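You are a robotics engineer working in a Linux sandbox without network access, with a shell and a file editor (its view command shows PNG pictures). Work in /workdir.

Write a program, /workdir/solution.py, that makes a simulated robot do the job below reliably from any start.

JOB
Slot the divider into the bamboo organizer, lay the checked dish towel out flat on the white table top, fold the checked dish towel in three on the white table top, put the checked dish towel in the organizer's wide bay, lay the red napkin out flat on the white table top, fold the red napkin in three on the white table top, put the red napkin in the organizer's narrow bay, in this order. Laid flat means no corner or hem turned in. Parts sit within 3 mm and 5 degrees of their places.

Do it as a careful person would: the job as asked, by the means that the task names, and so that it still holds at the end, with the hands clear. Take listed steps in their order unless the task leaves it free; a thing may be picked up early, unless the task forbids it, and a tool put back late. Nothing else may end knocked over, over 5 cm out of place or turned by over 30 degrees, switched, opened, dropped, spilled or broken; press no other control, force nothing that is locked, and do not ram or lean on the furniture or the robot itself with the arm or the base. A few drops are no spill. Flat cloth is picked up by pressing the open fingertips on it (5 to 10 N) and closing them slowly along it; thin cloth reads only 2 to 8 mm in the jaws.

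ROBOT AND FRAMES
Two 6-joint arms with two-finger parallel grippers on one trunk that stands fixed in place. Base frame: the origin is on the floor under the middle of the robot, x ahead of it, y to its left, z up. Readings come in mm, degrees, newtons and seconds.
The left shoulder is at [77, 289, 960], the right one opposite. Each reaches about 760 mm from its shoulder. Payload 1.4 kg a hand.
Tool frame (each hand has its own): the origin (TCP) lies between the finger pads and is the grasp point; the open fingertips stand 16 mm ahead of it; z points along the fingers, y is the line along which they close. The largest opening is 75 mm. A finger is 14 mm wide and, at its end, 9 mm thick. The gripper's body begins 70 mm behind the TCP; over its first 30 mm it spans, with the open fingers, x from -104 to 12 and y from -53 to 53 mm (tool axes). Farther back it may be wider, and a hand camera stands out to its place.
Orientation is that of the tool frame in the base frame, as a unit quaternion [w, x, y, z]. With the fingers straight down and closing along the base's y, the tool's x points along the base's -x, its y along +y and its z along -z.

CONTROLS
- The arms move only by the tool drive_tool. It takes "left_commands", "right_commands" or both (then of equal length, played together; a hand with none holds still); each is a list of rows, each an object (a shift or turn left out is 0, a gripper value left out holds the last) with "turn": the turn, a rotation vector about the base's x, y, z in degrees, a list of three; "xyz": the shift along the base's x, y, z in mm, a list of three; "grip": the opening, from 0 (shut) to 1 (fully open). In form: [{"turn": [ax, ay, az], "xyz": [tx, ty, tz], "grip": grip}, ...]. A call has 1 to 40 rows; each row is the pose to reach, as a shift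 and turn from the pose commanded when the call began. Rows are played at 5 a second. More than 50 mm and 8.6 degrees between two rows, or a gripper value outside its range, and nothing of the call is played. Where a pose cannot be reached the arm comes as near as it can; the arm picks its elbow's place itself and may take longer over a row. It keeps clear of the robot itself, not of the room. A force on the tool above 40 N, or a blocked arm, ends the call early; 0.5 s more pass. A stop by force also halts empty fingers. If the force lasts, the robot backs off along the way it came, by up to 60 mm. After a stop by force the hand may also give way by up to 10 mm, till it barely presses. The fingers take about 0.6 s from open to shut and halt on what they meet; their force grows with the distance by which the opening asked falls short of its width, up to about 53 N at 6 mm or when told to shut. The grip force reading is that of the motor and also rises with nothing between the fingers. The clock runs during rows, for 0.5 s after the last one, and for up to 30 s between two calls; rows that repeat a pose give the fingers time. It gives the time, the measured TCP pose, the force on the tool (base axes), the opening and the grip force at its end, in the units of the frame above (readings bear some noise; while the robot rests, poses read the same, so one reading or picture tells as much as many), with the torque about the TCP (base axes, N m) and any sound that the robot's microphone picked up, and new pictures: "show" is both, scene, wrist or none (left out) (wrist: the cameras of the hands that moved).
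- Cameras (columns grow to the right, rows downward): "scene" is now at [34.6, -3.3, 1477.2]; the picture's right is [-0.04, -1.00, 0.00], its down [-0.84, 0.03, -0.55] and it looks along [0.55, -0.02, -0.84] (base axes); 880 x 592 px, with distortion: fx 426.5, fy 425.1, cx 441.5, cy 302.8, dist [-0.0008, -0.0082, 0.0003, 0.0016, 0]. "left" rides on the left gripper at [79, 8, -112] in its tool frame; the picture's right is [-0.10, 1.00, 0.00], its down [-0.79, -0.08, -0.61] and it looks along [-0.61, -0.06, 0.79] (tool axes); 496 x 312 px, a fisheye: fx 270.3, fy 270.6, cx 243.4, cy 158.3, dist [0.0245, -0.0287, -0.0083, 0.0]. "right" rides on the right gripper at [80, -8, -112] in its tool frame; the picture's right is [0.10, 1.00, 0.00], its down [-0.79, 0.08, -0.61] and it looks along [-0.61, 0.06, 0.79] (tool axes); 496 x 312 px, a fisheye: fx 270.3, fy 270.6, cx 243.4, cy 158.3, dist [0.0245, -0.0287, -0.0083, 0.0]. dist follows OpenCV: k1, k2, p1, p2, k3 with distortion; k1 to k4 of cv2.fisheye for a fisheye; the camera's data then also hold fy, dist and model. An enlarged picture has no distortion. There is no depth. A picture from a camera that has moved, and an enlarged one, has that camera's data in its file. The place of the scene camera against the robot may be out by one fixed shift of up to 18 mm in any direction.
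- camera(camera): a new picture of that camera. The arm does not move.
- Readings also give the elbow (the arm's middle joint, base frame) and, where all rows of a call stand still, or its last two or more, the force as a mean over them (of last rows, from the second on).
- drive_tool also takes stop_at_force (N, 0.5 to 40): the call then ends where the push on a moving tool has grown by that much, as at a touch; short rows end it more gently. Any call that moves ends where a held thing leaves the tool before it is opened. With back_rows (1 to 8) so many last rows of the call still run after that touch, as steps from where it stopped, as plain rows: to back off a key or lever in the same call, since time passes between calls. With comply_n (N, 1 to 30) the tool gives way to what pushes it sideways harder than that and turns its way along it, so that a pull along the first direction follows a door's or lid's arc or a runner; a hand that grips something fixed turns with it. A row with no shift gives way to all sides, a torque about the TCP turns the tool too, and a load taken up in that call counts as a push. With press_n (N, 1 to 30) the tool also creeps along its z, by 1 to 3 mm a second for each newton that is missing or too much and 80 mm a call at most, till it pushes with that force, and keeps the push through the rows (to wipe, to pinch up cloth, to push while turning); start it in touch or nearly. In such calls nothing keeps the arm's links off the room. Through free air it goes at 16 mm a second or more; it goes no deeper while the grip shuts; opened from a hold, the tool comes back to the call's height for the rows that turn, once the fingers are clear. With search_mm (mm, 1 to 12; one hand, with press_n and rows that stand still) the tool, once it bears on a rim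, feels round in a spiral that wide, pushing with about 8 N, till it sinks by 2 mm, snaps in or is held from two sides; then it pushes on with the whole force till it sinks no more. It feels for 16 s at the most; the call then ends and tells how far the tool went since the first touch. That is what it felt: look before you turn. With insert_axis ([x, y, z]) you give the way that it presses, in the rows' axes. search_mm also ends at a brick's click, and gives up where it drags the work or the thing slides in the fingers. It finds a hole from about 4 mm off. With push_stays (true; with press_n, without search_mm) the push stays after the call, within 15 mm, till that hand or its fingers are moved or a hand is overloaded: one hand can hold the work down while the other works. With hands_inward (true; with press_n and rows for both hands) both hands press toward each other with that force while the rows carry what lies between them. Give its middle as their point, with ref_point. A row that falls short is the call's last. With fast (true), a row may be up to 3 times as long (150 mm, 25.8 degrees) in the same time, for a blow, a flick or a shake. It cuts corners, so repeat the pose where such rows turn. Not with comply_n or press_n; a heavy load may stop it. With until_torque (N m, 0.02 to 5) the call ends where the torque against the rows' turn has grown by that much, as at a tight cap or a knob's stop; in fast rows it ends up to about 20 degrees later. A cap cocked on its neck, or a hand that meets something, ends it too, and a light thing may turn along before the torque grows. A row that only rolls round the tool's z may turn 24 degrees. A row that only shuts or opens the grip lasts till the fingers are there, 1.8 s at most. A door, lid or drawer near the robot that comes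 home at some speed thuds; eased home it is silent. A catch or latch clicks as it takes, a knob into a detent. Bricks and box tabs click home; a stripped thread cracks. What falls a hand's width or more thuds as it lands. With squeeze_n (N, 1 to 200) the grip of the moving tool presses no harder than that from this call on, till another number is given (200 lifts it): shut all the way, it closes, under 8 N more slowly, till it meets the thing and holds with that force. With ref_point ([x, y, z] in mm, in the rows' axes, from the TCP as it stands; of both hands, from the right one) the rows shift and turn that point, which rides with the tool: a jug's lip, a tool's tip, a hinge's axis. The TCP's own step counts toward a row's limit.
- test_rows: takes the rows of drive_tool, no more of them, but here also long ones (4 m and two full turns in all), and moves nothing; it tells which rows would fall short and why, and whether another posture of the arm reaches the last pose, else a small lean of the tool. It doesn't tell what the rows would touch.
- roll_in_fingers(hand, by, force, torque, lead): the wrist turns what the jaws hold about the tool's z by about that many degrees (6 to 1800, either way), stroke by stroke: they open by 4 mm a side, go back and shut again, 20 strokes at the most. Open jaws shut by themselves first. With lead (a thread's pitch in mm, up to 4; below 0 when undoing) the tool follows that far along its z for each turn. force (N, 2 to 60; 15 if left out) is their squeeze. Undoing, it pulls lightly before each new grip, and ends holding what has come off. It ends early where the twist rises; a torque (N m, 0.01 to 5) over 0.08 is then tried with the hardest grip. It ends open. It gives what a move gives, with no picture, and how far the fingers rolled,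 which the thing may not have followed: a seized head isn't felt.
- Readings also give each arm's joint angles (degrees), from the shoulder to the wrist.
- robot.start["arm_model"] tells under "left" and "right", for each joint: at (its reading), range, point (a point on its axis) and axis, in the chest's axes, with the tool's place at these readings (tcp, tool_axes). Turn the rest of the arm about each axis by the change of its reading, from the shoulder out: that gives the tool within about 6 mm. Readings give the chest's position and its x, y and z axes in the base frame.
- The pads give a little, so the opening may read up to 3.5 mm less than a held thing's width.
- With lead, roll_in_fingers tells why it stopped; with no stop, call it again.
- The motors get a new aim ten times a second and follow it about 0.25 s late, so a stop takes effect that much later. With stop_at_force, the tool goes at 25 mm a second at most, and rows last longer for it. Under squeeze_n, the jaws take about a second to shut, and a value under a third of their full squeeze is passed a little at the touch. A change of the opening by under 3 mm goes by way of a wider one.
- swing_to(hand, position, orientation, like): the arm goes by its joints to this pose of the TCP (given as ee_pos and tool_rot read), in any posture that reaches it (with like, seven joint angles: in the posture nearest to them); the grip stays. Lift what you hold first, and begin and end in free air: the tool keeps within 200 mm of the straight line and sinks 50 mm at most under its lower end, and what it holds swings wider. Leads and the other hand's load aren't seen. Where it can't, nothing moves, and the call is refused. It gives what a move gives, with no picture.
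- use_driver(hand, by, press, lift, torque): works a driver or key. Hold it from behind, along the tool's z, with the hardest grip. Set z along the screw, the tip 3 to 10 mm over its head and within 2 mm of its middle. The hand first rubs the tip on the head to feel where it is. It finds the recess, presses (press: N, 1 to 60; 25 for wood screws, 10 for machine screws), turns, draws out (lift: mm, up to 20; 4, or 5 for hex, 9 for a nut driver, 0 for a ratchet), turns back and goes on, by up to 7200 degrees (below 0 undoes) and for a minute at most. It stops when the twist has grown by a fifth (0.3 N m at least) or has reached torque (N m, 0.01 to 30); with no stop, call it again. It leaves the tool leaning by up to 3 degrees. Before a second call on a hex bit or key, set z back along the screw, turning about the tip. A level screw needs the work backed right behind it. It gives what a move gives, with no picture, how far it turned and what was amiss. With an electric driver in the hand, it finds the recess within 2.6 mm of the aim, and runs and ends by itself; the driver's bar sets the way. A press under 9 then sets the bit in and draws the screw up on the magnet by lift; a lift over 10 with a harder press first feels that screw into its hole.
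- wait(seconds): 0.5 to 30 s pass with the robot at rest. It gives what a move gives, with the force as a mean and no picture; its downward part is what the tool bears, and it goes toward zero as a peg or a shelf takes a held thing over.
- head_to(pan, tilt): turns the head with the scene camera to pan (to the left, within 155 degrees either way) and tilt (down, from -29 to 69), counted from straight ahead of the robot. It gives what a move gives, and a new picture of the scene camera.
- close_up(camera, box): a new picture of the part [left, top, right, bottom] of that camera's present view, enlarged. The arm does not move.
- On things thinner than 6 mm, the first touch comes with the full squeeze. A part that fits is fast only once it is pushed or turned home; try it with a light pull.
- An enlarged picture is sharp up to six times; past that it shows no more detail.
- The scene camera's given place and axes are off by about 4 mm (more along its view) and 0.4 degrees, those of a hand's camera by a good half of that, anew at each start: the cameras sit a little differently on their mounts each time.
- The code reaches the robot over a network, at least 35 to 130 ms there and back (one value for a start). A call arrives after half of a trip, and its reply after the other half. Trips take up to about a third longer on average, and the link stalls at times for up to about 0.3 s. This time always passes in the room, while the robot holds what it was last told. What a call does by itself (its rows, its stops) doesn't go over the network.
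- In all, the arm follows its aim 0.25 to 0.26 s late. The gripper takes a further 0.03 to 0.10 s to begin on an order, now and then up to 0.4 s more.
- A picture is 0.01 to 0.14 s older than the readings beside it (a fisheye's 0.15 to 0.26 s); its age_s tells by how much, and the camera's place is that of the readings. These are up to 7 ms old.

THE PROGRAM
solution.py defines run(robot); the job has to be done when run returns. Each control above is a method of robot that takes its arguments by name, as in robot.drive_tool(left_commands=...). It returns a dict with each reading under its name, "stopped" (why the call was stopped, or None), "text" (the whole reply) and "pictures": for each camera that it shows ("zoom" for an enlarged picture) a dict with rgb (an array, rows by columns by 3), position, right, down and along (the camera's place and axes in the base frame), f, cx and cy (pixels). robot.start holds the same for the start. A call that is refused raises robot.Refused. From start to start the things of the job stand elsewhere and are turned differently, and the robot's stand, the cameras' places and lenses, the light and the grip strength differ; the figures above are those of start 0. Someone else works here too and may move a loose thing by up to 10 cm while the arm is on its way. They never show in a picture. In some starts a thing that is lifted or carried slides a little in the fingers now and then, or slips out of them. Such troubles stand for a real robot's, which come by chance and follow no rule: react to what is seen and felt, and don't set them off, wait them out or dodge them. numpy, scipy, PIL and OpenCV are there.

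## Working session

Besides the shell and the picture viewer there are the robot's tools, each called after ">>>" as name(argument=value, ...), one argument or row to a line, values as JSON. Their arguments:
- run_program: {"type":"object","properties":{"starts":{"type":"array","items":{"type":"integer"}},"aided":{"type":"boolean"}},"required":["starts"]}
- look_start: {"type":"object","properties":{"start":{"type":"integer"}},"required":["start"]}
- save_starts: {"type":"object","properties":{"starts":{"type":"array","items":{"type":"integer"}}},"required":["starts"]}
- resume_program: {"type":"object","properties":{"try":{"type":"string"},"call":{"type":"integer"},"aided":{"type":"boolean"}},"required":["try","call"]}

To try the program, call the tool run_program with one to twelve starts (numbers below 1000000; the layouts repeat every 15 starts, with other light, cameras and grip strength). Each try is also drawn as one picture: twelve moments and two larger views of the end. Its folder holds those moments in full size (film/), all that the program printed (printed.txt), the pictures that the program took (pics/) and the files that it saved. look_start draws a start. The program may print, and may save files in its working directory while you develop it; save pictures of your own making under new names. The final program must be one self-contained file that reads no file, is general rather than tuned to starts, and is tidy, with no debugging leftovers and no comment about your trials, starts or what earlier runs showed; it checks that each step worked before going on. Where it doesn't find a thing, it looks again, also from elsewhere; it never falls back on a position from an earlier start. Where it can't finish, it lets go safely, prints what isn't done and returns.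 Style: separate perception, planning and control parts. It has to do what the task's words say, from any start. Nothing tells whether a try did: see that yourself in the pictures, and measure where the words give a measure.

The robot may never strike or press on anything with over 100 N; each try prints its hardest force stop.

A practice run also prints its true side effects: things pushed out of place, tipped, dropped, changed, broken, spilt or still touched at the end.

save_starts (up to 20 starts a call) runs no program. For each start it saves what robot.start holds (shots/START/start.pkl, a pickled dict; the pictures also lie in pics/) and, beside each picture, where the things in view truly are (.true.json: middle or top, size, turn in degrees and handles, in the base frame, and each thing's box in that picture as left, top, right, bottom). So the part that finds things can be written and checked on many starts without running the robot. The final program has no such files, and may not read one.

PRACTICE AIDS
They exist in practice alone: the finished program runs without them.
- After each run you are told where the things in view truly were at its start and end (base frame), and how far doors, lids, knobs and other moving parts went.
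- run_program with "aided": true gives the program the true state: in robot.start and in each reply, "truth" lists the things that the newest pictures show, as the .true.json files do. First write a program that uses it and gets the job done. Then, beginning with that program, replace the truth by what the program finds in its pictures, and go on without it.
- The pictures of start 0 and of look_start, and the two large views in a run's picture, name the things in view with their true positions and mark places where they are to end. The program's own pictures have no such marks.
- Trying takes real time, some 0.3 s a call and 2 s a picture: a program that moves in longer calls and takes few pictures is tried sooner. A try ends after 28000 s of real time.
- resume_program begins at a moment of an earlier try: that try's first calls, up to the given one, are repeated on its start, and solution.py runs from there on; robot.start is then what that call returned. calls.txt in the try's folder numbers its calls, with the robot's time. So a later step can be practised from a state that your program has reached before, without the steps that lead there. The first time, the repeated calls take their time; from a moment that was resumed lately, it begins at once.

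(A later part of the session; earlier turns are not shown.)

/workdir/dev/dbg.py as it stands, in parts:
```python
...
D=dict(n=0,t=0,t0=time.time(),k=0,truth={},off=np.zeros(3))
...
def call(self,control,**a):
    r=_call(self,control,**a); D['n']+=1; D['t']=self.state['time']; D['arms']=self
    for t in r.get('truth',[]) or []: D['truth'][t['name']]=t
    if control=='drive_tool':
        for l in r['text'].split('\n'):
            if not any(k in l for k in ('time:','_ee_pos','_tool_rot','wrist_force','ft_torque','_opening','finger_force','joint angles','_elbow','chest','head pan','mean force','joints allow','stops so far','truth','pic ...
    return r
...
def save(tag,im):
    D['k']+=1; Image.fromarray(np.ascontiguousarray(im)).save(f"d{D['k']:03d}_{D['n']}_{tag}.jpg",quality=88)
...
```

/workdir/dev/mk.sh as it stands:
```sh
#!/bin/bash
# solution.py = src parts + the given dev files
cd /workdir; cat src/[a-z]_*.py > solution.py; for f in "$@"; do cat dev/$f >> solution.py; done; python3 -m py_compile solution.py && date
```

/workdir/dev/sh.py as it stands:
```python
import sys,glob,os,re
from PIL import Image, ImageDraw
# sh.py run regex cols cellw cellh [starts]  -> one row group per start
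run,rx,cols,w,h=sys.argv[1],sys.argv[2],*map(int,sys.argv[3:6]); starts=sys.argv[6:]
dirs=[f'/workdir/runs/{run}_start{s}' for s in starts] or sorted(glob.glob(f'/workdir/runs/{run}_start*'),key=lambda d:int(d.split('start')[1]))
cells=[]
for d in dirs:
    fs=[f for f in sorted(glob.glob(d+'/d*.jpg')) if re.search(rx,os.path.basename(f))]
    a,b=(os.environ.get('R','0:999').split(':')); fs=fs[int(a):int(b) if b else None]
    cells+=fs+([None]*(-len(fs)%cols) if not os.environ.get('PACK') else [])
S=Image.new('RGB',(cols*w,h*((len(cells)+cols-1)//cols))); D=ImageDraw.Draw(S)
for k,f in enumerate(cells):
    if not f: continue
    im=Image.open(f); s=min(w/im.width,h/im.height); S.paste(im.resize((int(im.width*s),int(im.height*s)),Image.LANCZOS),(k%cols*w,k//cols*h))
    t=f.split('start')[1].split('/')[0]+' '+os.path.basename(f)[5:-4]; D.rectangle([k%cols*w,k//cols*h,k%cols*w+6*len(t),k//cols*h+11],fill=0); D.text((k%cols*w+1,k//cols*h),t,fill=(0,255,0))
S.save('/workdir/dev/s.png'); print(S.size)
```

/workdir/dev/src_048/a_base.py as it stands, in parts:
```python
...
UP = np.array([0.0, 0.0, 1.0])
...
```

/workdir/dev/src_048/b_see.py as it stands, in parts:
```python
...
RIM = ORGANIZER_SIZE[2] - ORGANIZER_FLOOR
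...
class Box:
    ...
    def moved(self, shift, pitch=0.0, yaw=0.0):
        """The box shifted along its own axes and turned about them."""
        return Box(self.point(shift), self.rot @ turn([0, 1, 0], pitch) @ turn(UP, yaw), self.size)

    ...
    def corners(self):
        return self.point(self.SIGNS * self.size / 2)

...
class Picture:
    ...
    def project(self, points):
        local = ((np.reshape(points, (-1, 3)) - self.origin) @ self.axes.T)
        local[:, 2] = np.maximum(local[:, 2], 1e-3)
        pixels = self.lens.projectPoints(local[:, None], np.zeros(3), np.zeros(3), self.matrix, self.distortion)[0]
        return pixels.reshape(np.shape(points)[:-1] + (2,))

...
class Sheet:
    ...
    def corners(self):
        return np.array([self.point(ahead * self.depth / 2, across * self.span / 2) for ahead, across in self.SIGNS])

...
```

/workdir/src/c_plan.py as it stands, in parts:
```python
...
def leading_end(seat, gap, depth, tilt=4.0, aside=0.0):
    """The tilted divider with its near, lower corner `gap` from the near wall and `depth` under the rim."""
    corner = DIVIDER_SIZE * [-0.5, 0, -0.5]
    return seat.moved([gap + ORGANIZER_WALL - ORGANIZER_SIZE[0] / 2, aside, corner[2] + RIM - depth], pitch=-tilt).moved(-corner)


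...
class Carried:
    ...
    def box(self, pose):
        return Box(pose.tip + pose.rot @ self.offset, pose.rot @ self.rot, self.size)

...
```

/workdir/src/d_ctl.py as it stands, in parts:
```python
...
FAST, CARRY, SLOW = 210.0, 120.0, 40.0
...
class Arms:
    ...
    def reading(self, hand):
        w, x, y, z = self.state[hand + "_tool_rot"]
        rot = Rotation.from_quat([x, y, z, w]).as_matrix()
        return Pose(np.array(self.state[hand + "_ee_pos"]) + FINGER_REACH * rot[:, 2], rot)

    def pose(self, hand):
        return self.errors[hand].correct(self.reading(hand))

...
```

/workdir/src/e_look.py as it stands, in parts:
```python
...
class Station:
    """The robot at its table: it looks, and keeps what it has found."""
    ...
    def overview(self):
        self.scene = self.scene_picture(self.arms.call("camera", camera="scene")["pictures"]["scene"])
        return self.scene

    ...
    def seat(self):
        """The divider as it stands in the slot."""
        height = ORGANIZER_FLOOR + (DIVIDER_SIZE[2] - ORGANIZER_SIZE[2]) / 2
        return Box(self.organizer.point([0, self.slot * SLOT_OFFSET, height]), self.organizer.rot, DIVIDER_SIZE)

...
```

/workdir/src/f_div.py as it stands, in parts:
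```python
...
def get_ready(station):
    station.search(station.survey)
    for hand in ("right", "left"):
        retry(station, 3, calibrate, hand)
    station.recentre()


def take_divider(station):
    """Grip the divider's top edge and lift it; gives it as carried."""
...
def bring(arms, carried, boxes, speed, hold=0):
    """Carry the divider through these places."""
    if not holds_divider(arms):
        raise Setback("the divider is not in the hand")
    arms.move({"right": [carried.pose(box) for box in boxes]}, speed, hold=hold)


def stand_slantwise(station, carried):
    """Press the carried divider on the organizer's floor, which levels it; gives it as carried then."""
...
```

View /workdir/dev/s.png

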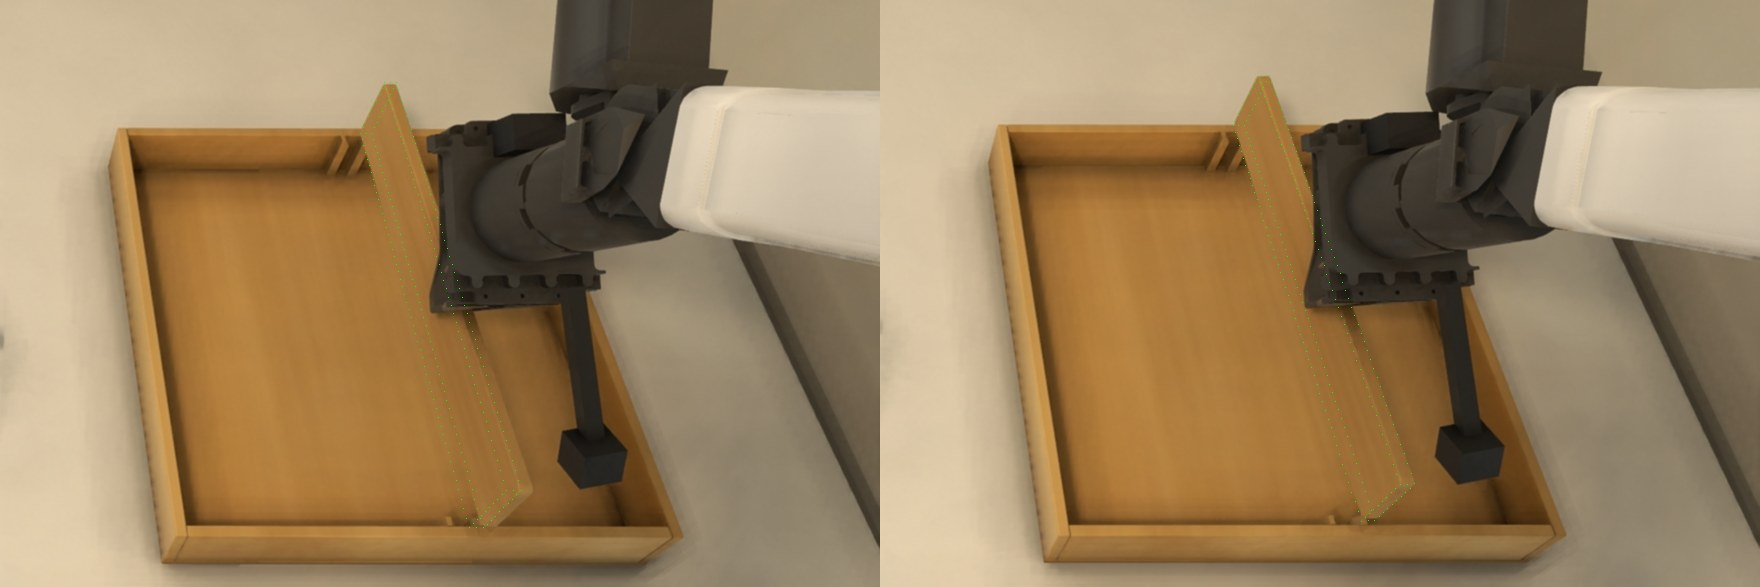

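```bash
cd /workdir && sed -n '/^def true_up/,/^def slot_divider/p' dev/src_048/f_div.py; sed -n '/^def fit_arm_errors/,/^class /p' src/b_see.py; sed -n '1,120p' src/b_see.py
```

```text
def true_up(station, carried):
    """Level the carried divider, then look how it sits in the hand over the slot."""
    carried, arms = stand_slantwise(station, carried), station.arms
    bring(arms, carried, [carried.box(arms.pose("right")).moved(UP * (RIM + 27))], CARRY)
    bring(arms, carried, [station.seat().moved(UP * (RIM + height)) for height in (20, 12)], [CARRY, SLOW], hold=2)
    arms.call("wait", seconds=0.5)
    expected = carried.box(arms.pose("right"))
    seen, agreeing = station.measure_divider(expected, 20)
    if agreeing < 100:
        raise Setback("the divider is not seen in the hand")
    return Carried(arms.pose("right"), expected.moved(expected.offset(seen) * [1, 0.3, 0] + [1.5, 0, 0]))


def ease_in(station, carried, aside):
    """Lead the divider's near end into the slot, then let the far end follow; tells whether it reached the floor."""
    arms, seat = station.arms, station.seat().moved([0, aside, 0])
    for _ in range(2):
        bring(arms, carried, [leading_end(seat, 13, -6.5)], SLOW, hold=1)
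    bring(arms, carried, [leading_end(seat, 1, 4.5), leading_end(seat, -5, 7)], 15, hold=2)
    log('led', leading_end(seat, -5, 7).offset(carried.box(arms.pose("right"))))  # dev
    bring(arms, carried, [leading_end(seat, -5, 8)], 15, hold=2)
    log('led', leading_end(seat, -5, 8).offset(carried.box(arms.pose("right")))); tlog(station, 'lead')  # dev
    ahead = seat.offset(carried.box(arms.pose("right")))[0]
    bring(arms, carried, [seat.moved([ahead - 1, 0, RIM - 12], pitch=-1), seat.moved([ahead + 0.5, 0, 8])], 20)
    for press in (6, 10):
        arms.touch_down(["right"], press)
        offset = seat.offset(carried.box(arms.pose("right")))
        log('pressed', press, offset); tlog(station, 'press')  # dev
        if not 0.5 < offset[2] < 7:
            break
    return offset[2] < 0.5 and abs(offset[1] + aside) < 4.5


def insert_divider(station):
    """Take the divider from its rest and seat it in the organizer's slot."""
    arms, carried = station.arms, take_divider(station)
    for aside in (0, -2, 2, -4, 4, 0):
        carried = true_up(station, carried)
        if ease_in(station, carried, aside):
            break
        arms.shift({"right": UP * (RIM + 30)}, 25)
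    else:
        stand_slantwise(station, carried)
    arms.stand(["right"], 2, {"right": 30})
    arms.shift({"right": UP * 50}, 80)
    station.search(station.check_seated)


def slot_divider(station):
def fit_arm_errors(errors, views, touches, organizer):
    """Set an arm's error model from (read pose, picture) views of the organizer and read poses on the table."""
    sights = []
    for pose, picture in views:
        rays = wood_edge_rays(picture)
        near = np.abs(organizer.outside(picture.origin, rays)) < 0.2
        sights.append((pose, errors.effects(pose), (picture.origin - pose.tip) @ pose.rot, rays[near] @ pose.rot))

    def misses(values):
        angles = []
        for pose, effects, origin, rays in sights:
            true = displaced(pose, effects @ values)
            angles.append(organizer.outside(true.tip + true.rot @ origin, rays @ true.rot.T))
        return np.degrees(np.concatenate(angles))

    def agreement(values, scale):
        return np.sum(np.exp(-(misses(values) / scale) ** 2))

    heights = [(pose.tip[2] - organizer.foot, errors.effects(pose)[2]) for pose in touches]
    twists = [np.r_[0, 0, 0, wrist, np.zeros(6)] for wrist in product(np.arange(-7.5, 8.0, 2.5), repeat=3)]
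    starts = [errors.values] + ([] if touches else sorted(twists, key=lambda values: -agreement(values, 1.5))[:4])
    fits = [robust_fit(misses, np.zeros(len(errors.SPREAD)), errors.SPREAD, (1.5, 0.6, 0.3),
                       lambda trial: [3 * (height + effect @ trial) for height, effect in heights], start)
            for start in starts]
    values = max(fits, key=lambda fit: agreement(fit, 0.4))
    if agreement(values, 0.4) < 250:
        raise Setback(f"the {errors.hand} hand's camera does not see enough of the organizer")
    errors.values = values


@dataclass
class Corner:


# ---------------------------------------------------------------------------------------------
# The things of the job
# ---------------------------------------------------------------------------------------------

ORGANIZER_SIZE = np.array([314.0, 298.0, 45.0])
ORGANIZER_WALL, ORGANIZER_FLOOR, SLOT_OFFSET = 7.0, 5.0, 23.0
RIM = ORGANIZER_SIZE[2] - ORGANIZER_FLOOR
DIVIDER_SIZE = np.array([298.0, 8.0, 52.0])
REST_SIZE = np.array([140.0, 44.0, 22.0])
REST_FLOOR = 6.0
TABLE_HEIGHT, TABLE_FACE = 740.0, 18.5


@dataclass(frozen=True)
class Cloth:
    name: str
    length: float
    width: float
    checked: bool
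    wide_bay: bool


TOWEL = Cloth("checked dish towel", 382.0, 262.0, True, True)
NAPKIN = Cloth("red napkin", 243.0, 243.0, False, False)


@dataclass
class Box:
    centre: np.ndarray
    rot: np.ndarray
    size: np.ndarray

    SIGNS = np.array([[i, j, k] for i in (-1, 1) for j in (-1, 1) for k in (-1, 1)])
    EDGES = np.array([(a, b) for a, b in combinations(range(8), 2) if a ^ b in (1, 2, 4)])

    @classmethod
    def standing(cls, xy, foot, yaw, size):
        return cls(at_height(xy, foot + size[2] / 2), turn(UP, yaw), size)

    @property
    def yaw(self):
        return bearing(self.rot[:, 0])

    @property
    def foot(self):
        return self.centre[2] - self.size[2] / 2

    def point(self, local):
        return self.centre + np.asarray(local, float) @ self.rot.T

    def moved(self, shift, pitch=0.0, yaw=0.0):
        """The box shifted along its own axes and turned about them."""
        return Box(self.point(shift), self.rot @ turn([0, 1, 0], pitch) @ turn(UP, yaw), self.size)

    def offset(self, other):
        """Where another box's middle lies along this box's axes."""
        return (other.centre - self.centre) @ self.rot

    def corners(self):
        return self.point(self.SIGNS * self.size / 2)

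    def distance(self, points):
        return norm(np.maximum(np.abs((points - self.centre) @ self.rot) - self.size / 2, 0))

    def outside(self, origin, rays):
        """The angle (radians) by which each ray from the origin passes outside the box's silhouette."""
        corners = unit(self.corners() - origin)
        planes = unit(np.cross(corners[self.EDGES[:, 0]], corners[self.EDGES[:, 1]]))
        sides = planes @ corners.T
        planes = np.vstack([planes[sides.max(1) < 1e-7], -planes[sides.min(1) > -1e-7]])
        return (rays @ planes.T).max(1)


# ---------------------------------------------------------------------------------------------
# Perception
# ---------------------------------------------------------------------------------------------

class Picture:
    """A camera's picture with its optics, and its colours measured against the white table."""

    def __init__(self, data):
        self.origin = np.array(data["position"], float)
        self.axes = np.array([data["right"], data["down"], data["along"]], float)
        self.focal = data["f"]
        self.matrix = np.array([[data["f"], 0, data["cx"]], [0, data.get("fy", data["f"]), data["cy"]], [0, 0, 1.0]])
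        self.distortion = np.array(data.get("dist", np.zeros(5)), float)
        self.lens = cv2.fisheye if data.get("model") == "fisheye" else cv2
        self.rgb = cv2.GaussianBlur(np.asarray(data["rgb"], np.float32), (0, 0), 0.8)
        logs = np.log(self.rgb + 4)
        blue = logs[..., 2][self.rgb.max(2) < 250]
        low, high = np.percentile(blue, [85, 97])
        logs -= np.median(logs[(logs[..., 2] >= low) & (logs[..., 2] <= high)], axis=0)
        self.warm, self.red, self.light = logs[..., 0] - logs[..., 2], logs[..., 0] - logs[..., 1], logs.mean(2)

    def remount(self, read, true, slip):
        """Put a hand's camera where it is with the hand at `true` rather than at `read`, and slipped on its mount."""
        change = true.rot @ read.rot.T
        self.origin = true.tip + change @ (self.origin - read.tip) + true.rot @ slip
        self.axes = self.axes @ change.T
        return self

    def project(self, points):
        local = ((np.reshape(points, (-1, 3)) - self.origin) @ self.axes.T)
        local[:, 2] = np.maximum(local[:, 2], 1e-3)
        pixels = self.lens.projectPoints(local[:, None], np.zeros(3), np.zeros(3), self.matrix, self.distortion)[0]
        return pixels.reshape(np.shape(points)[:-1] + (2,))

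    def rays(self, pixels):
        flat = self.lens.undistortPoints(np.array(pixels, float).reshape(-1, 1, 2), self.matrix, self.distortion)[:, 0]
        return unit(np.c_[flat, np.ones(len(flat))] @ self.axes)

    @staticmethod
    def sample(layer, pixels):
        return ndimage.map_coordinates(layer, [pixels[..., 1], pixels[..., 0]], order=1, cval=np.nan)

    def wood(self):
        return (self.warm > 0.45) & (self.red < 0.62 * self.warm) & (self.light > -1.9)
```

```bash
cd /workdir && cat src/a_base.py
```

```text
"""Slot the divider into the organizer, then flatten, fold in three and stow the towel and the napkin.

Parts: geometry, the arm model, perception, planning, control, and the job that ties them together.
Lengths are in mm, angles in degrees, forces in newtons, all in the base frame.
"""
import re
from collections import Counter
from contextlib import suppress
from dataclasses import dataclass
from itertools import combinations, permutations, product, takewhile

import cv2
import numpy as np
from scipy import ndimage, optimize
from scipy.spatial.transform import Rotation

SIDE = {"left": 1.0, "right": -1.0}
OTHER = {"left": "right", "right": "left"}
UP = np.array([0.0, 0.0, 1.0])


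class Setback(Exception):
    """A step did not work; the caller may look again and retry."""


# ---------------------------------------------------------------------------------------------
# Geometry
# ---------------------------------------------------------------------------------------------

def norm(v):
    return np.linalg.norm(v, axis=-1)


def unit(v):
    v = np.asarray(v, float)
    return v / np.maximum(norm(v), 1e-9)[..., None]


def heading(angle):
    """The level unit vector (x, y) with this bearing."""
    return np.array([np.cos(np.radians(angle)), np.sin(np.radians(angle))])


def bearing(v):
    return np.degrees(np.arctan2(v[1], v[0]))


def wrap(angle, period=360.0):
    return (angle + period / 2) % period - period / 2


def leftward(v):
    return np.array([-v[1], v[0]])


def at_height(xy, z):
    return np.array([xy[0], xy[1], z], float)


def turn(axis, angle):
    return Rotation.from_rotvec(unit(axis) * angle, degrees=True).as_matrix()


def turn_between(start, end):
    """The rotation vector that takes one orientation to another."""
    return Rotation.from_matrix(end @ start.T).as_rotvec(degrees=True)


# ---------------------------------------------------------------------------------------------
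# Arm model
# ---------------------------------------------------------------------------------------------

FINGER_REACH = 16.0
FULL_OPENING = 75.0
FOOT = {hand: np.array([60.0, 300.0 * side, 960.0]) for hand, side in SIDE.items()}
SHOULDER_OFFSET, UPPER_ARM, FOREARM, FOREARM_KINK, WRIST_LINK = 20.0, 264.0, 252.3, 13.8, 74.1
STAND_FRONT, STAND_TOP = 172.0, 850.0
WRIST_TO_TCP = np.array([44.0, 0.0, 166.3])
JOINT_LOW = np.array([-148.0, -88.0, 28.0, -88.0, 2.0, -118.0])
JOINT_HIGH = np.array([173.0, 118.0, 175.0, 84.0, 178.0, 118.0])
# Balls (x, y, z, radius in the tool frame) that cover the fingers, the gripper and its camera.
HAND_BALLS = np.array([
    [0, 0, 0, 18], [-8, 0, -32, 32], [-20, 25, -78, 36], [-20, -25, -78, 36], [-72, 22, -85, 36],
    [-72, -22, -85, 36], [-44, 0, -128, 38], [35, 0, -105, 18], [82, 0, -114, 22]], float)
# A finger's outline: height over the tip, reach toward the tool's -x, thickness.
FINGER_OUTLINE = np.array([[0, 7, 4], [10, 15, 6], [20, 23, 8], [30, 32, 12], [40, 41, 16], [48, 49, 20],
                           [55, 60, 23], [62, 77, 26], [68, 100, 28]], float)


@dataclass
class Pose:
    """A hand's fingertip point and tool orientation."""
    tip: np.ndarray
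    rot: np.ndarray

    @property
    def tcp(self):
        return self.tip - FINGER_REACH * self.rot[:, 2]

    def shifted(self, shift):
        return Pose(self.tip + shift, self.rot)

    def turned(self, axis, angle):
        return Pose(self.tip, turn(axis, angle) @ self.rot)

    def toward(self, other, share):
        part = Rotation.from_rotvec(turn_between(self.rot, other.rot) * share, degrees=True)
        return Pose(self.tip + (other.tip - self.tip) * share, part.as_matrix() @ self.rot)


def pointing(yaw=0.0, pitch=0.0, roll=0.0):
    """Fingers down, facing `yaw`; `pitch` swings them that way and `roll` to its left."""
    facing = Rotation.from_euler("ZXY", [yaw, roll, -pitch], degrees=True)
    return facing.as_matrix() @ np.diag([-1.0, 1.0, -1.0])


def azimuth(hand, point):
    return bearing(np.asarray(point)[:2] - FOOT[hand][:2])


def posture(hand, pose):
    """Joint angles and link points for a pose, or None where the arm is too short."""
    wrist = pose.tcp - pose.rot @ WRIST_TO_TCP
    swing = azimuth(hand, wrist)
    out, across = at_height(heading(swing), 0), at_height(heading(swing + 90), 0)
    fingers = pose.rot[:, 2]
    dip = np.arctan2(fingers @ out, fingers[2]) % (2 * np.pi)
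    along = np.sin(dip) * out + np.cos(dip) * UP
    front = np.sin(dip) * UP - np.cos(dip) * out
    shoulder, knuckle = FOOT[hand] + SHOULDER_OFFSET * out, wrist - WRIST_LINK * along
    span = knuckle - shoulder
    cosine = (span @ span - UPPER_ARM ** 2 - FOREARM ** 2) / (2 * UPPER_ARM * FOREARM)
    if abs(cosine) > 1:
        return None
    bend = np.arccos(cosine)
    lift = np.arctan2(span @ out, span[2]) - np.arctan2(FOREARM * np.sin(bend), UPPER_ARM + FOREARM * cosine)
    elbow = shoulder + UPPER_ARM * (np.sin(lift) * out + np.cos(lift) * UP)
    angles = np.degrees([0, lift, bend, dip - lift - bend, np.arccos(np.clip(fingers @ across, -1, 1)),
                         np.arctan2(pose.rot[:, 1] @ front, -pose.rot[:, 0] @ front)])
    angles += [-SIDE[hand] * swing, 0, FOREARM_KINK, -FOREARM_KINK, 0, 0]
    over = np.cos(lift + bend) * -out + np.sin(lift + bend) * UP
    return angles, (shoulder, elbow, elbow + 55 * over, knuckle, wrist, front)


def joint_room(hand, pose):
    """Degrees left to the nearest joint limit; negative where the pose is out of reach."""
    found = posture(hand, pose)
    return -99.0 if found is None else min((found[0] - JOINT_LOW).min(), (JOINT_HIGH - found[0]).min())


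def stand_room(pose):
    """How far the hand's camera keeps from the crossbar of the robot's stand."""
    x, _, z = pose.tcp + pose.rot @ HAND_BALLS[-1, :3]
    return max(x - STAND_FRONT, z - STAND_TOP) - HAND_BALLS[-1, 3]


def within_reach(hand, pose, room=3.0):
    """The pose with the fingers leant just as far as the stand and the arm's length need."""
    for _ in range(30):
        if stand_room(pose) > 3:
            break
        pose = pose.turned([0, 1, 0], 1.0)
    axis = at_height(heading(azimuth(hand, pose.tip) - 90), 0)
    for lean in np.arange(0.0, 80.0, 1.5):
        leant = pose.turned(axis, lean)
        if joint_room(hand, leant) >= room:
            return leant
    return pose


def hand_balls(pose):
    return np.c_[pose.tcp + HAND_BALLS[:, :3] @ pose.rot.T, HAND_BALLS[:, 3]]


def hand_points(pose, opening):
    """Points on the outline of the fingers and on the camera's underside."""
    points = [[x, way * (opening / 2 + thickness), -height] for height, reach, thickness in FINGER_OUTLINE
              for x in (7, -reach / 2, -reach) for way in (-1, 1)]
    points += [[x, y, z] for x, z in ((82, -122), (99, -139)) for y in (-22, 22)]
    return pose.tip + np.array(points) @ pose.rot.T


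def arm_balls(hand, pose):
    """Balls (x, y, z, radius) that cover the whole arm."""
    found = posture(hand, pose)
    if found is None:
        return hand_balls(pose)
    shoulder, elbow, crest, knuckle, wrist, front = found[1]
    links = [(shoulder, elbow, 46, 6), (crest, knuckle, 46, 6), (wrist, wrist + 72 * front, 36, 3)]
    balls = [np.c_[np.linspace(a, b, count), np.full(count, radius)] for a, b, radius, count in links]
    return np.vstack(balls + [hand_balls(pose)])


def gap_between(first, second):
    """The least distance between two sets of balls."""
    return (norm(first[:, None, :3] - second[None, :, :3]) - first[:, None, 3] - second[None, :, 3]).min()


def arm_gap(poses):
    return gap_between(*(arm_balls(hand, poses[hand]) for hand in SIDE))


class ArmErrors:
    """How a hand's true pose, in the frame that the scene camera measures in, differs from its reading.

    The model is an offset for each joint, a shift of the whole arm and a shift of the hand.
    """
    SPREAD = np.array([0.5, 0.15, 0.15, 3.0, 2.5, 4.0, 10.0, 10.0, 10.0, 0.4, 0.4, 0.4])

    def __init__(self, hand):
        self.hand = hand
        self.values = np.zeros(len(self.SPREAD))
        self.trim = np.zeros(3)
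        self.camera = np.zeros(3)

    def effects(self, pose):
        """The shift and turn of the fingertips for a unit of each model value."""
        shoulder, elbow, _, knuckle, wrist, front = posture(self.hand, within_reach(self.hand, pose, -20))[1]
        across = at_height(heading(azimuth(self.hand, wrist) + 90), 0)
        joints = [(FOOT[self.hand], UP), (shoulder, across), (elbow, across), (knuckle, across),
                  (wrist, front), (wrist, pose.rot[:, 2])]
        turning = [np.r_[np.radians(np.cross(axis, pose.tip - point)), axis] for point, axis in joints]
        return np.c_[np.transpose(turning), np.eye(6, 3), np.eye(6, 3) @ pose.rot]

    def correct(self, pose, sign=1.0):
        """The true pose for a reading; with sign -1, the reading for a true pose."""
        error = self.effects(pose) @ self.values + np.r_[self.trim, 0, 0, 0]
        return displaced(pose, sign * error)


def displaced(pose, error):
    return Pose(pose.tip + error[:3], Rotation.from_rotvec(error[3:], degrees=True).as_matrix() @ pose.rot)
```

```bash
cd /workdir && cat > dev/y13.py <<'E'
@guarded
def run(robot):
    S=Station(robot); get_ready(S); A=S.arms; carried=take_divider(S); recs=[]
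    for k in range(2):
        carried=stand_slantwise(S,carried)
        bring(A, carried, [carried.box(A.pose("right")).moved(UP * (RIM + 27))], CARRY)
        for tag,boxes in (('level',[S.seat().moved(UP * (RIM + height)) for height in (20, 12)]),('tilt',[leading_end(S.seat(),12,-30),leading_end(S.seat(),7,-12)])):
            bring(A, carried, boxes, [CARRY, SLOW], hold=2); A.call('wait',seconds=0.8)
            r=A.call('camera',camera='right'); hand=r['pictures']['right']; th=r.get('truth')
            S.overview(); exp=carried.box(A.pose('right'))
            px=S.scene.project(np.vstack([exp.corners(),S.organizer.corners()])); box=[int(v) for v in np.r_[px.min(0)-12,px.max(0)+12]]
            r=A.call('close_up',camera='scene',box=box)
            recs.append(dict(tag=tag,hand=hand,th=th,scene=r['pictures']['zoom'],ts=r.get('truth'),read=vars(A.reading('right')),pose=vars(A.pose('right')),err=vars(A.errors['right']).copy(),exp=vars(exp),org=vars(S.organizer).copy(),slot=S.slot,shift=S.camera_shift,off=D['off']))
            save('hand',hand['rgb'])
    pickle.dump(recs,open('recs.pkl','wb'))
E
dev/mk.sh dbg.py y13.py
```

```text
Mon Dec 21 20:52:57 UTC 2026
```

>>> run_program(
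  starts=[3005,3006,3007,3008,3001,3002,3003,3004,3009,3010],
  aided=true,
)

```text
start 3005: the program ran to its end; ended at 118 s after 94 calls; force stops 0; side effects: linen divider is still touched; picture: runs/053_start3005/film.png
truly, at the start (base frame, mm): bamboo divider middle [650.0, 34.0, 772.0], turned -70.0 degrees; checked dish towel middle [470.0, 49.0, 759.0]; white table top top [635.0, -22.0, 740.0], turned 90.0 degrees; organizer's wide bay top [485.0, -261.0, 744.0], turned 0.0 degrees; red napkin middle [466.0, 353.0, 762.0]; organizer's narrow bay top [485.0, -407.0, 744.0], turned 0.0 degrees; bamboo organizer middle [485.0, -322.0, 762.0], turned 0.0 degrees; slotted rest middle [650.0, 34.0, 751.0], turned -70.0 degrees
truly, at the end (base frame, mm): bamboo divider middle [486.0, -343.0, 831.0], turned 179.0 degrees; checked dish towel middle [470.0, 49.0, 759.0]; white table top top [635.0, -22.0, 740.0], turned 90.0 degrees; organizer's wide bay top [485.0, -260.0, 744.0], turned 0.0 degrees; red napkin middle [466.0, 353.0, 762.0]; organizer's narrow bay top [485.0, -406.0, 744.0], turned 0.0 degrees; bamboo organizer middle [485.0, -322.0, 762.0], turned 0.0 degrees; slotted rest middle [632.0, 29.0, 751.0], turned -70.0 degrees

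start 3006: the program ran to its end; ended at 114 s after 95 calls; force stops 0; side effects: linen divider is still touched; picture: runs/053_start3006/film.png
truly, at the start (base frame, mm): bamboo divider middle [610.0, 18.0, 772.0], turned -91.0 degrees; checked dish towel middle [470.0, 49.0, 759.0]; white table top top [635.0, -22.0, 740.0], turned 90.0 degrees; organizer's wide bay top [485.0, -261.0, 744.0], turned 0.0 degrees; red napkin middle [466.0, 353.0, 762.0]; organizer's narrow bay top [485.0, -407.0, 744.0], turned 0.0 degrees; bamboo organizer middle [485.0, -322.0, 762.0], turned 0.0 degrees; slotted rest middle [610.0, 18.0, 751.0], turned -91.0 degrees
truly, at the end (base frame, mm): bamboo divider middle [478.0, -342.0, 832.0], turned 180.0 degrees; checked dish towel middle [470.0, 49.0, 759.0]; white table top top [635.0, -22.0, 740.0], turned 90.0 degrees; organizer's wide bay top [485.0, -260.0, 744.0], turned 0.0 degrees; red napkin middle [466.0, 353.0, 762.0]; organizer's narrow bay top [485.0, -406.0, 744.0], turned 0.0 degrees; bamboo organizer middle [485.0, -322.0, 762.0], turned 0.0 degrees; slotted rest middle [599.0, 17.0, 751.0], turned -92.0 degrees

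start 3007: the program ran to its end; ended at 111 s after 95 calls; force stops 0; side effects: linen divider is still touched; picture: runs/053_start3007/film.png
truly, at the start (base frame, mm): bamboo divider middle [704.0, -12.0, 772.0], turned -117.0 degrees; checked dish towel middle [470.0, 49.0, 759.0]; white table top top [635.0, -22.0, 740.0], turned 90.0 degrees; organizer's wide bay top [485.0, -261.0, 744.0], turned 0.0 degrees; red napkin middle [466.0, 353.0, 762.0]; organizer's narrow bay top [485.0, -407.0, 744.0], turned 0.0 degrees; bamboo organizer middle [485.0, -322.0, 762.0], turned 0.0 degrees
truly, at the end (base frame, mm): bamboo divider middle [493.0, -345.0, 834.0], turned -179.0 degrees; checked dish towel middle [470.0, 49.0, 759.0]; white table top top [635.0, -22.0, 740.0], turned 90.0 degrees; organizer's wide bay top [485.0, -261.0, 744.0], turned 0.0 degrees; red napkin middle [466.0, 353.0, 762.0]; organizer's narrow bay top [485.0, -407.0, 744.0], turned 0.0 degrees; bamboo organizer middle [485.0, -322.0, 762.0], turned 0.0 degrees; slotted rest middle [687.0, -4.0, 751.0], turned -117.0 degrees

start 3008: the program ran to its end; ended at 121 s after 94 calls; force stops 0; side effects: linen divider is still touched; picture: runs/053_start3008/film.png
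truly, at the start (base frame, mm): bamboo divider middle [615.0, 18.0, 772.0], turned -88.0 degrees; checked dish towel middle [470.0, 49.0, 759.0]; white table top top [635.0, -22.0, 740.0], turned 90.0 degrees; red napkin middle [466.0, 353.0, 762.0]; organizer's narrow bay top [485.0, -407.0, 744.0], turned 0.0 degrees; bamboo organizer middle [485.0, -322.0, 762.0], turned 0.0 degrees; slotted rest middle [615.0, 18.0, 751.0], turned -88.0 degrees
truly, at the end (base frame, mm): bamboo divider middle [484.0, -345.0, 834.0], turned -179.0 degrees; checked dish towel middle [470.0, 49.0, 759.0]; white table top top [635.0, -22.0, 740.0], turned 90.0 degrees; organizer's wide bay top [485.0, -260.0, 744.0], turned 0.0 degrees; red napkin middle [466.0, 353.0, 762.0]; organizer's narrow bay top [485.0, -406.0, 744.0], turned 0.0 degrees; bamboo organizer middle [485.0, -322.0, 762.0], turned 0.0 degrees; slotted rest middle [607.0, 17.0, 751.0], turned -88.0 degrees

start 3001: the program ran to its end; ended at 118 s after 94 calls; force stops 0; side effects: linen divider is still touched; picture: runs/053_start3001/film.png
truly, at the start (base frame, mm): bamboo divider middle [677.0, 41.0, 772.0], turned -92.0 degrees; checked dish towel middle [470.0, 50.0, 759.0]; white table top top [635.0, -22.0, 740.0], turned 90.0 degrees; organizer's wide bay top [485.0, -260.0, 744.0], turned 0.0 degrees; red napkin middle [466.0, 354.0, 762.0]; organizer's narrow bay top [485.0, -406.0, 744.0], turned 0.0 degrees; bamboo organizer middle [485.0, -322.0, 762.0], turned 0.0 degrees; slotted rest middle [677.0, 41.0, 751.0], turned -92.0 degrees
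truly, at the end (base frame, mm): bamboo divider middle [496.0, -347.0, 834.0], turned -180.0 degrees; checked dish towel middle [470.0, 50.0, 759.0]; white table top top [635.0, -22.0, 740.0], turned 90.0 degrees; organizer's wide bay top [485.0, -260.0, 744.0], turned 0.0 degrees; red napkin middle [466.0, 354.0, 762.0]; organizer's narrow bay top [485.0, -406.0, 744.0], turned 0.0 degrees; bamboo organizer middle [485.0, -322.0, 762.0], turned 0.0 degrees; slotted rest middle [663.0, 46.0, 751.0], turned -94.0 degrees

start 3002: the program ran to its end; ended at 105 s after 84 calls; force stops 0; side effects: none; picture: runs/053_start3002/film.png
truly, at the start (base frame, mm): bamboo divider middle [674.0, 7.0, 772.0], turned -107.0 degrees; checked dish towel middle [470.0, 49.0, 759.0]; white table top top [635.0, -22.0, 740.0], turned 90.0 degrees; organizer's wide bay top [485.0, -261.0, 744.0], turned 0.0 degrees; red napkin middle [466.0, 353.0, 762.0]; organizer's narrow bay top [485.0, -407.0, 744.0], turned 0.0 degrees; bamboo organizer middle [485.0, -322.0, 762.0], turned 0.0 degrees; slotted rest middle [674.0, 7.0, 751.0], turned -107.0 degrees
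truly, at the end (base frame, mm): bamboo divider middle [477.0, -320.0, 771.0], turned -141.0 degrees; checked dish towel middle [470.0, 49.0, 759.0]; white table top top [635.0, -22.0, 740.0], turned 90.0 degrees; organizer's wide bay top [485.0, -260.0, 744.0], turned 0.0 degrees; red napkin middle [466.0, 353.0, 762.0]; organizer's narrow bay top [485.0, -406.0, 744.0], turned 0.0 degrees; bamboo organizer middle [485.0, -322.0, 762.0], turned 0.0 degrees; slotted rest middle [658.0, 9.0, 751.0], turned -110.0 degrees
EXC

start 3003: the program ran to its end; ended at 91 s after 67 calls; force stops 0; side effects: none; picture: runs/053_start3003/film.png
truly, at the start (base frame, mm): bamboo divider middle [653.0, 2.0, 772.0], turned -86.0 degrees; checked dish towel middle [470.0, 50.0, 759.0]; white table top top [635.0, -22.0, 740.0], turned 90.0 degrees; organizer's wide bay top [485.0, -260.0, 744.0], turned 0.0 degrees; red napkin middle [466.0, 354.0, 762.0]; organizer's narrow bay top [485.0, -406.0, 744.0], turned 0.0 degrees; bamboo organizer middle [485.0, -322.0, 762.0], turned 0.0 degrees; slotted rest middle [653.0, 2.0, 751.0], turned -86.0 degrees
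truly, at the end (base frame, mm): bamboo divider middle [483.0, -318.0, 771.0], turned -141.0 degrees; checked dish towel middle [470.0, 50.0, 759.0]; white table top top [635.0, -22.0, 740.0], turned 90.0 degrees; organizer's wide bay top [485.0, -260.0, 744.0], turned 0.0 degrees; red napkin middle [466.0, 354.0, 762.0]; organizer's narrow bay top [485.0, -406.0, 744.0], turned 0.0 degrees; bamboo organizer middle [485.0, -322.0, 762.0], turned 0.0 degrees; slotted rest middle [636.0, 2.0, 751.0], turned -87.0 degrees
EXC

start 3004: the program ran to its end; ended at 123 s after 95 calls; force stops 0; side effects: linen divider is still touched; picture: runs/053_start3004/film.png
truly, at the start (base frame, mm): bamboo divider middle [625.0, 5.0, 772.0], turned -87.0 degrees; checked dish towel middle [470.0, 49.0, 759.0]; white table top top [635.0, -22.0, 740.0], turned 90.0 degrees; organizer's wide bay top [485.0, -261.0, 744.0], turned 0.0 degrees; red napkin middle [466.0, 353.0, 762.0]; organizer's narrow bay top [485.0, -407.0, 744.0], turned 0.0 degrees; bamboo organizer middle [485.0, -322.0, 762.0], turned 0.0 degrees; slotted rest middle [625.0, 5.0, 751.0], turned -87.0 degrees
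truly, at the end (base frame, mm): bamboo divider middle [487.0, -346.0, 833.0], turned -180.0 degrees; checked dish towel middle [470.0, 49.0, 759.0]; white table top top [635.0, -22.0, 740.0], turned 90.0 degrees; organizer's wide bay top [485.0, -260.0, 744.0], turned 0.0 degrees; red napkin middle [466.0, 353.0, 762.0]; organizer's narrow bay top [485.0, -406.0, 744.0], turned 0.0 degrees; bamboo organizer middle [485.0, -322.0, 762.0], turned 0.0 degrees; slotted rest middle [614.0, 4.0, 751.0], turned -87.0 degrees

start 3009: the program ran to its end; ended at 115 s after 95 calls; force stops 0; side effects: linen divider is still touched; picture: runs/053_start3009/film.png
truly, at the start (base frame, mm): bamboo divider middle [628.0, 69.0, 772.0], turned -102.0 degrees; checked dish towel middle [470.0, 49.0, 759.0]; white table top top [635.0, -22.0, 740.0], turned 90.0 degrees; organizer's wide bay top [485.0, -261.0, 744.0], turned 0.0 degrees; red napkin middle [466.0, 353.0, 762.0]; organizer's narrow bay top [485.0, -407.0, 744.0], turned 0.0 degrees; bamboo organizer middle [485.0, -322.0, 762.0], turned 0.0 degrees; slotted rest middle [628.0, 69.0, 751.0], turned -102.0 degrees
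truly, at the end (base frame, mm): bamboo divider middle [489.0, -346.0, 833.0], turned 179.0 degrees; checked dish towel middle [470.0, 49.0, 759.0]; white table top top [635.0, -22.0, 740.0], turned 90.0 degrees; organizer's wide bay top [485.0, -260.0, 744.0], turned 0.0 degrees; red napkin middle [466.0, 353.0, 762.0]; organizer's narrow bay top [485.0, -406.0, 744.0], turned 0.0 degrees; bamboo organizer middle [485.0, -322.0, 762.0], turned 0.0 degrees

start 3010: the program ran to its end; ended at 111 s after 95 calls; force stops 0; side effects: linen divider is still touched; picture: runs/053_start3010/film.png
truly, at the start (base frame, mm): bamboo divider middle [620.0, 13.0, 772.0], turned -94.0 degrees; checked dish towel middle [470.0, 50.0, 759.0]; white table top top [635.0, -22.0, 740.0], turned 90.0 degrees; organizer's wide bay top [485.0, -260.0, 744.0], turned 0.0 degrees; red napkin middle [466.0, 354.0, 762.0]; organizer's narrow bay top [485.0, -406.0, 744.0], turned 0.0 degrees; bamboo organizer middle [485.0, -322.0, 762.0], turned 0.0 degrees; slotted rest middle [620.0, 13.0, 751.0], turned -94.0 degrees
truly, at the end (base frame, mm): bamboo divider middle [488.0, -345.0, 833.0], turned 180.0 degrees; checked dish towel middle [470.0, 50.0, 759.0]; white table top top [635.0, -22.0, 740.0], turned 90.0 degrees; organizer's wide bay top [485.0, -260.0, 744.0], turned 0.0 degrees; red napkin middle [466.0, 354.0, 762.0]; organizer's narrow bay top [485.0, -406.0, 744.0], turned 0.0 degrees; bamboo organizer middle [485.0, -322.0, 762.0], turned 0.0 degrees; slotted rest middle [617.0, 11.0, 751.0], turned -94.0 degrees
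```

```bash
cd /workdir && for s in 3002 3003; do tail -n 22 runs/053_start$s/log.txt | cut -c1-200; tail -n 8 runs/053_start$s/calls.txt | cut -c1-400; done; tail -n +78 runs/052_start3005/calls.txt | head -10 | cut -c1-300
```

```text
[50 t=58] recentre [ 9.6 12.8  0.1] [-1.3 -8.3 -1.4]
[55 t=63] divider fit [ 0.2  0.5 -0.1] 433.62 meas [675.5   7.4 771.9] 72.33 -0.0 true [674.0, 7.0, 772.0] -107.0 [746.0, 798.0]
[60 t=76] closed 7.4 [ 2.3 -2.1  1.9]
[64 t=83] organizer [ 484.9 -322.2] -0.09 633.26
[81 t=99] organizer [ 484.9 -322.2] -0.1 643.32
[84 t=105]    ! stopped in row 5 (right hand): the held thing left the tool; the commanded pose is now the measured one
[84 t=105] SETBACK the held thing slipped out
[84 t=105] Traceback (most recent call last):
  File "solution.py", line 2006, in run
    try: f(robot)
         ~^^^^^^^
  File "solution.py", line 2028, in run
    bring(A, carried, [carried.box(A.pose("right")).moved(UP * (RIM + 27))], CARRY)
    ~~~~~^^^^^^^^^^^^^^^^^^^^^^^^^^^^^^^^^^^^^^^^^^^^^^^^^^^^^^^^^^^^^^^^^^^^^^^^^^
  File "solution.py", line 1643, in bring
    arms.move({"right": [carried.pose(box) for box in boxes]}, speed, hold=hold)
    ~~~~~~~~~^^^^^^^^^^^^^^^^^^^^^^^^^^^^^^^^^^^^^^^^^^^^^^^^^^^^^^^^^^^^^^^^^^^
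  File "solution.py", line 1249, in move
    raise Setback("the held thing slipped out")
<run_path>.Setback: the held thing slipped out

[84 t=105] end real 128.56
77 97.0 s camera
78 97.0 s close_up
79 99.0 s drive_tool
80 99.1 s camera
81 99.2 s close_up
82 101.2 s drive_tool
83 102.6 s drive_tool
84 105.0 s drive_tool
[21 t=26] cal right [ 0.3 -0.1 -0.2  3.9 -1.  -2.9 22.2 -9.3  6.5 -0.7  0.5 -0. ]
[26 t=30] organizer [ 485. -322.] 0.23 1015.98
[28 t=30] organizer [ 485. -322.] 0.23 1032.07
[44 t=53] cal left [ 0.3  0.3  0.   0.  -1.7  1.2  7.7 -1.5 10.2  0.4  0.1 -0.3]
[49 t=58] organizer [ 485. -322.] 0.23 1022.02
[49 t=58] recentre [  7.5 -10.9   8.1] [-2.8  0.9  0.2]
[54 t=64] divider fit [ 0. -0. -0.] 443.56 meas [652.7   2.6 772. ] -86.22 0.01 true [653.0, 2.0, 772.0] -86.0 [746.0, 798.0]
[59 t=78] closed 7.5 [ 0.4  4.  -1.7]
[63 t=84] organizer [ 485.  -322.1] 0.22 714.21
[67 t=91] SETBACK the divider is not in the hand
[67 t=91] Traceback (most recent call last):
  File "solution.py", line 2006, in run
    try: f(robot)
         ~^^^^^^^
  File "solution.py", line 2030, in run
    bring(A, carried, boxes, [CARRY, SLOW], hold=2); A.call('wait',seconds=0.8)
    ~~~~~^^^^^^^^^^^^^^^^^^^^^^^^^^^^^^^^^^^^^^^^^^
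  File "solution.py", line 1642, in bring
    raise Setback("the divider is not in the hand")
<run_path>.Setback: the divider is not in the hand

[67 t=91] end real 101.76
60 80.4 s drive_tool
61 84.3 s drive_tool
62 84.4 s camera
63 84.5 s close_up
64 86.5 s drive_tool
65 87.9 s drive_tool
66 89.2 s drive_tool
67 91.3 s drive_tool
78 103.8 s camera
79 107.9 s drive_tool
80 109.3 s drive_tool
81 109.4 s camera
82 113.4 s drive_tool
83 115.5 s drive_tool
84 115.6 s camera
85 115.8 s close_up
86 116.6 s drive_tool
87 119.8 s drive_tool
```

```bash
cd /workdir && R=0:2 PACK=1 python3 dev/sh.py 053 hand 3 620 390 3005 3008 3001
```

```text
(1860, 780)
```

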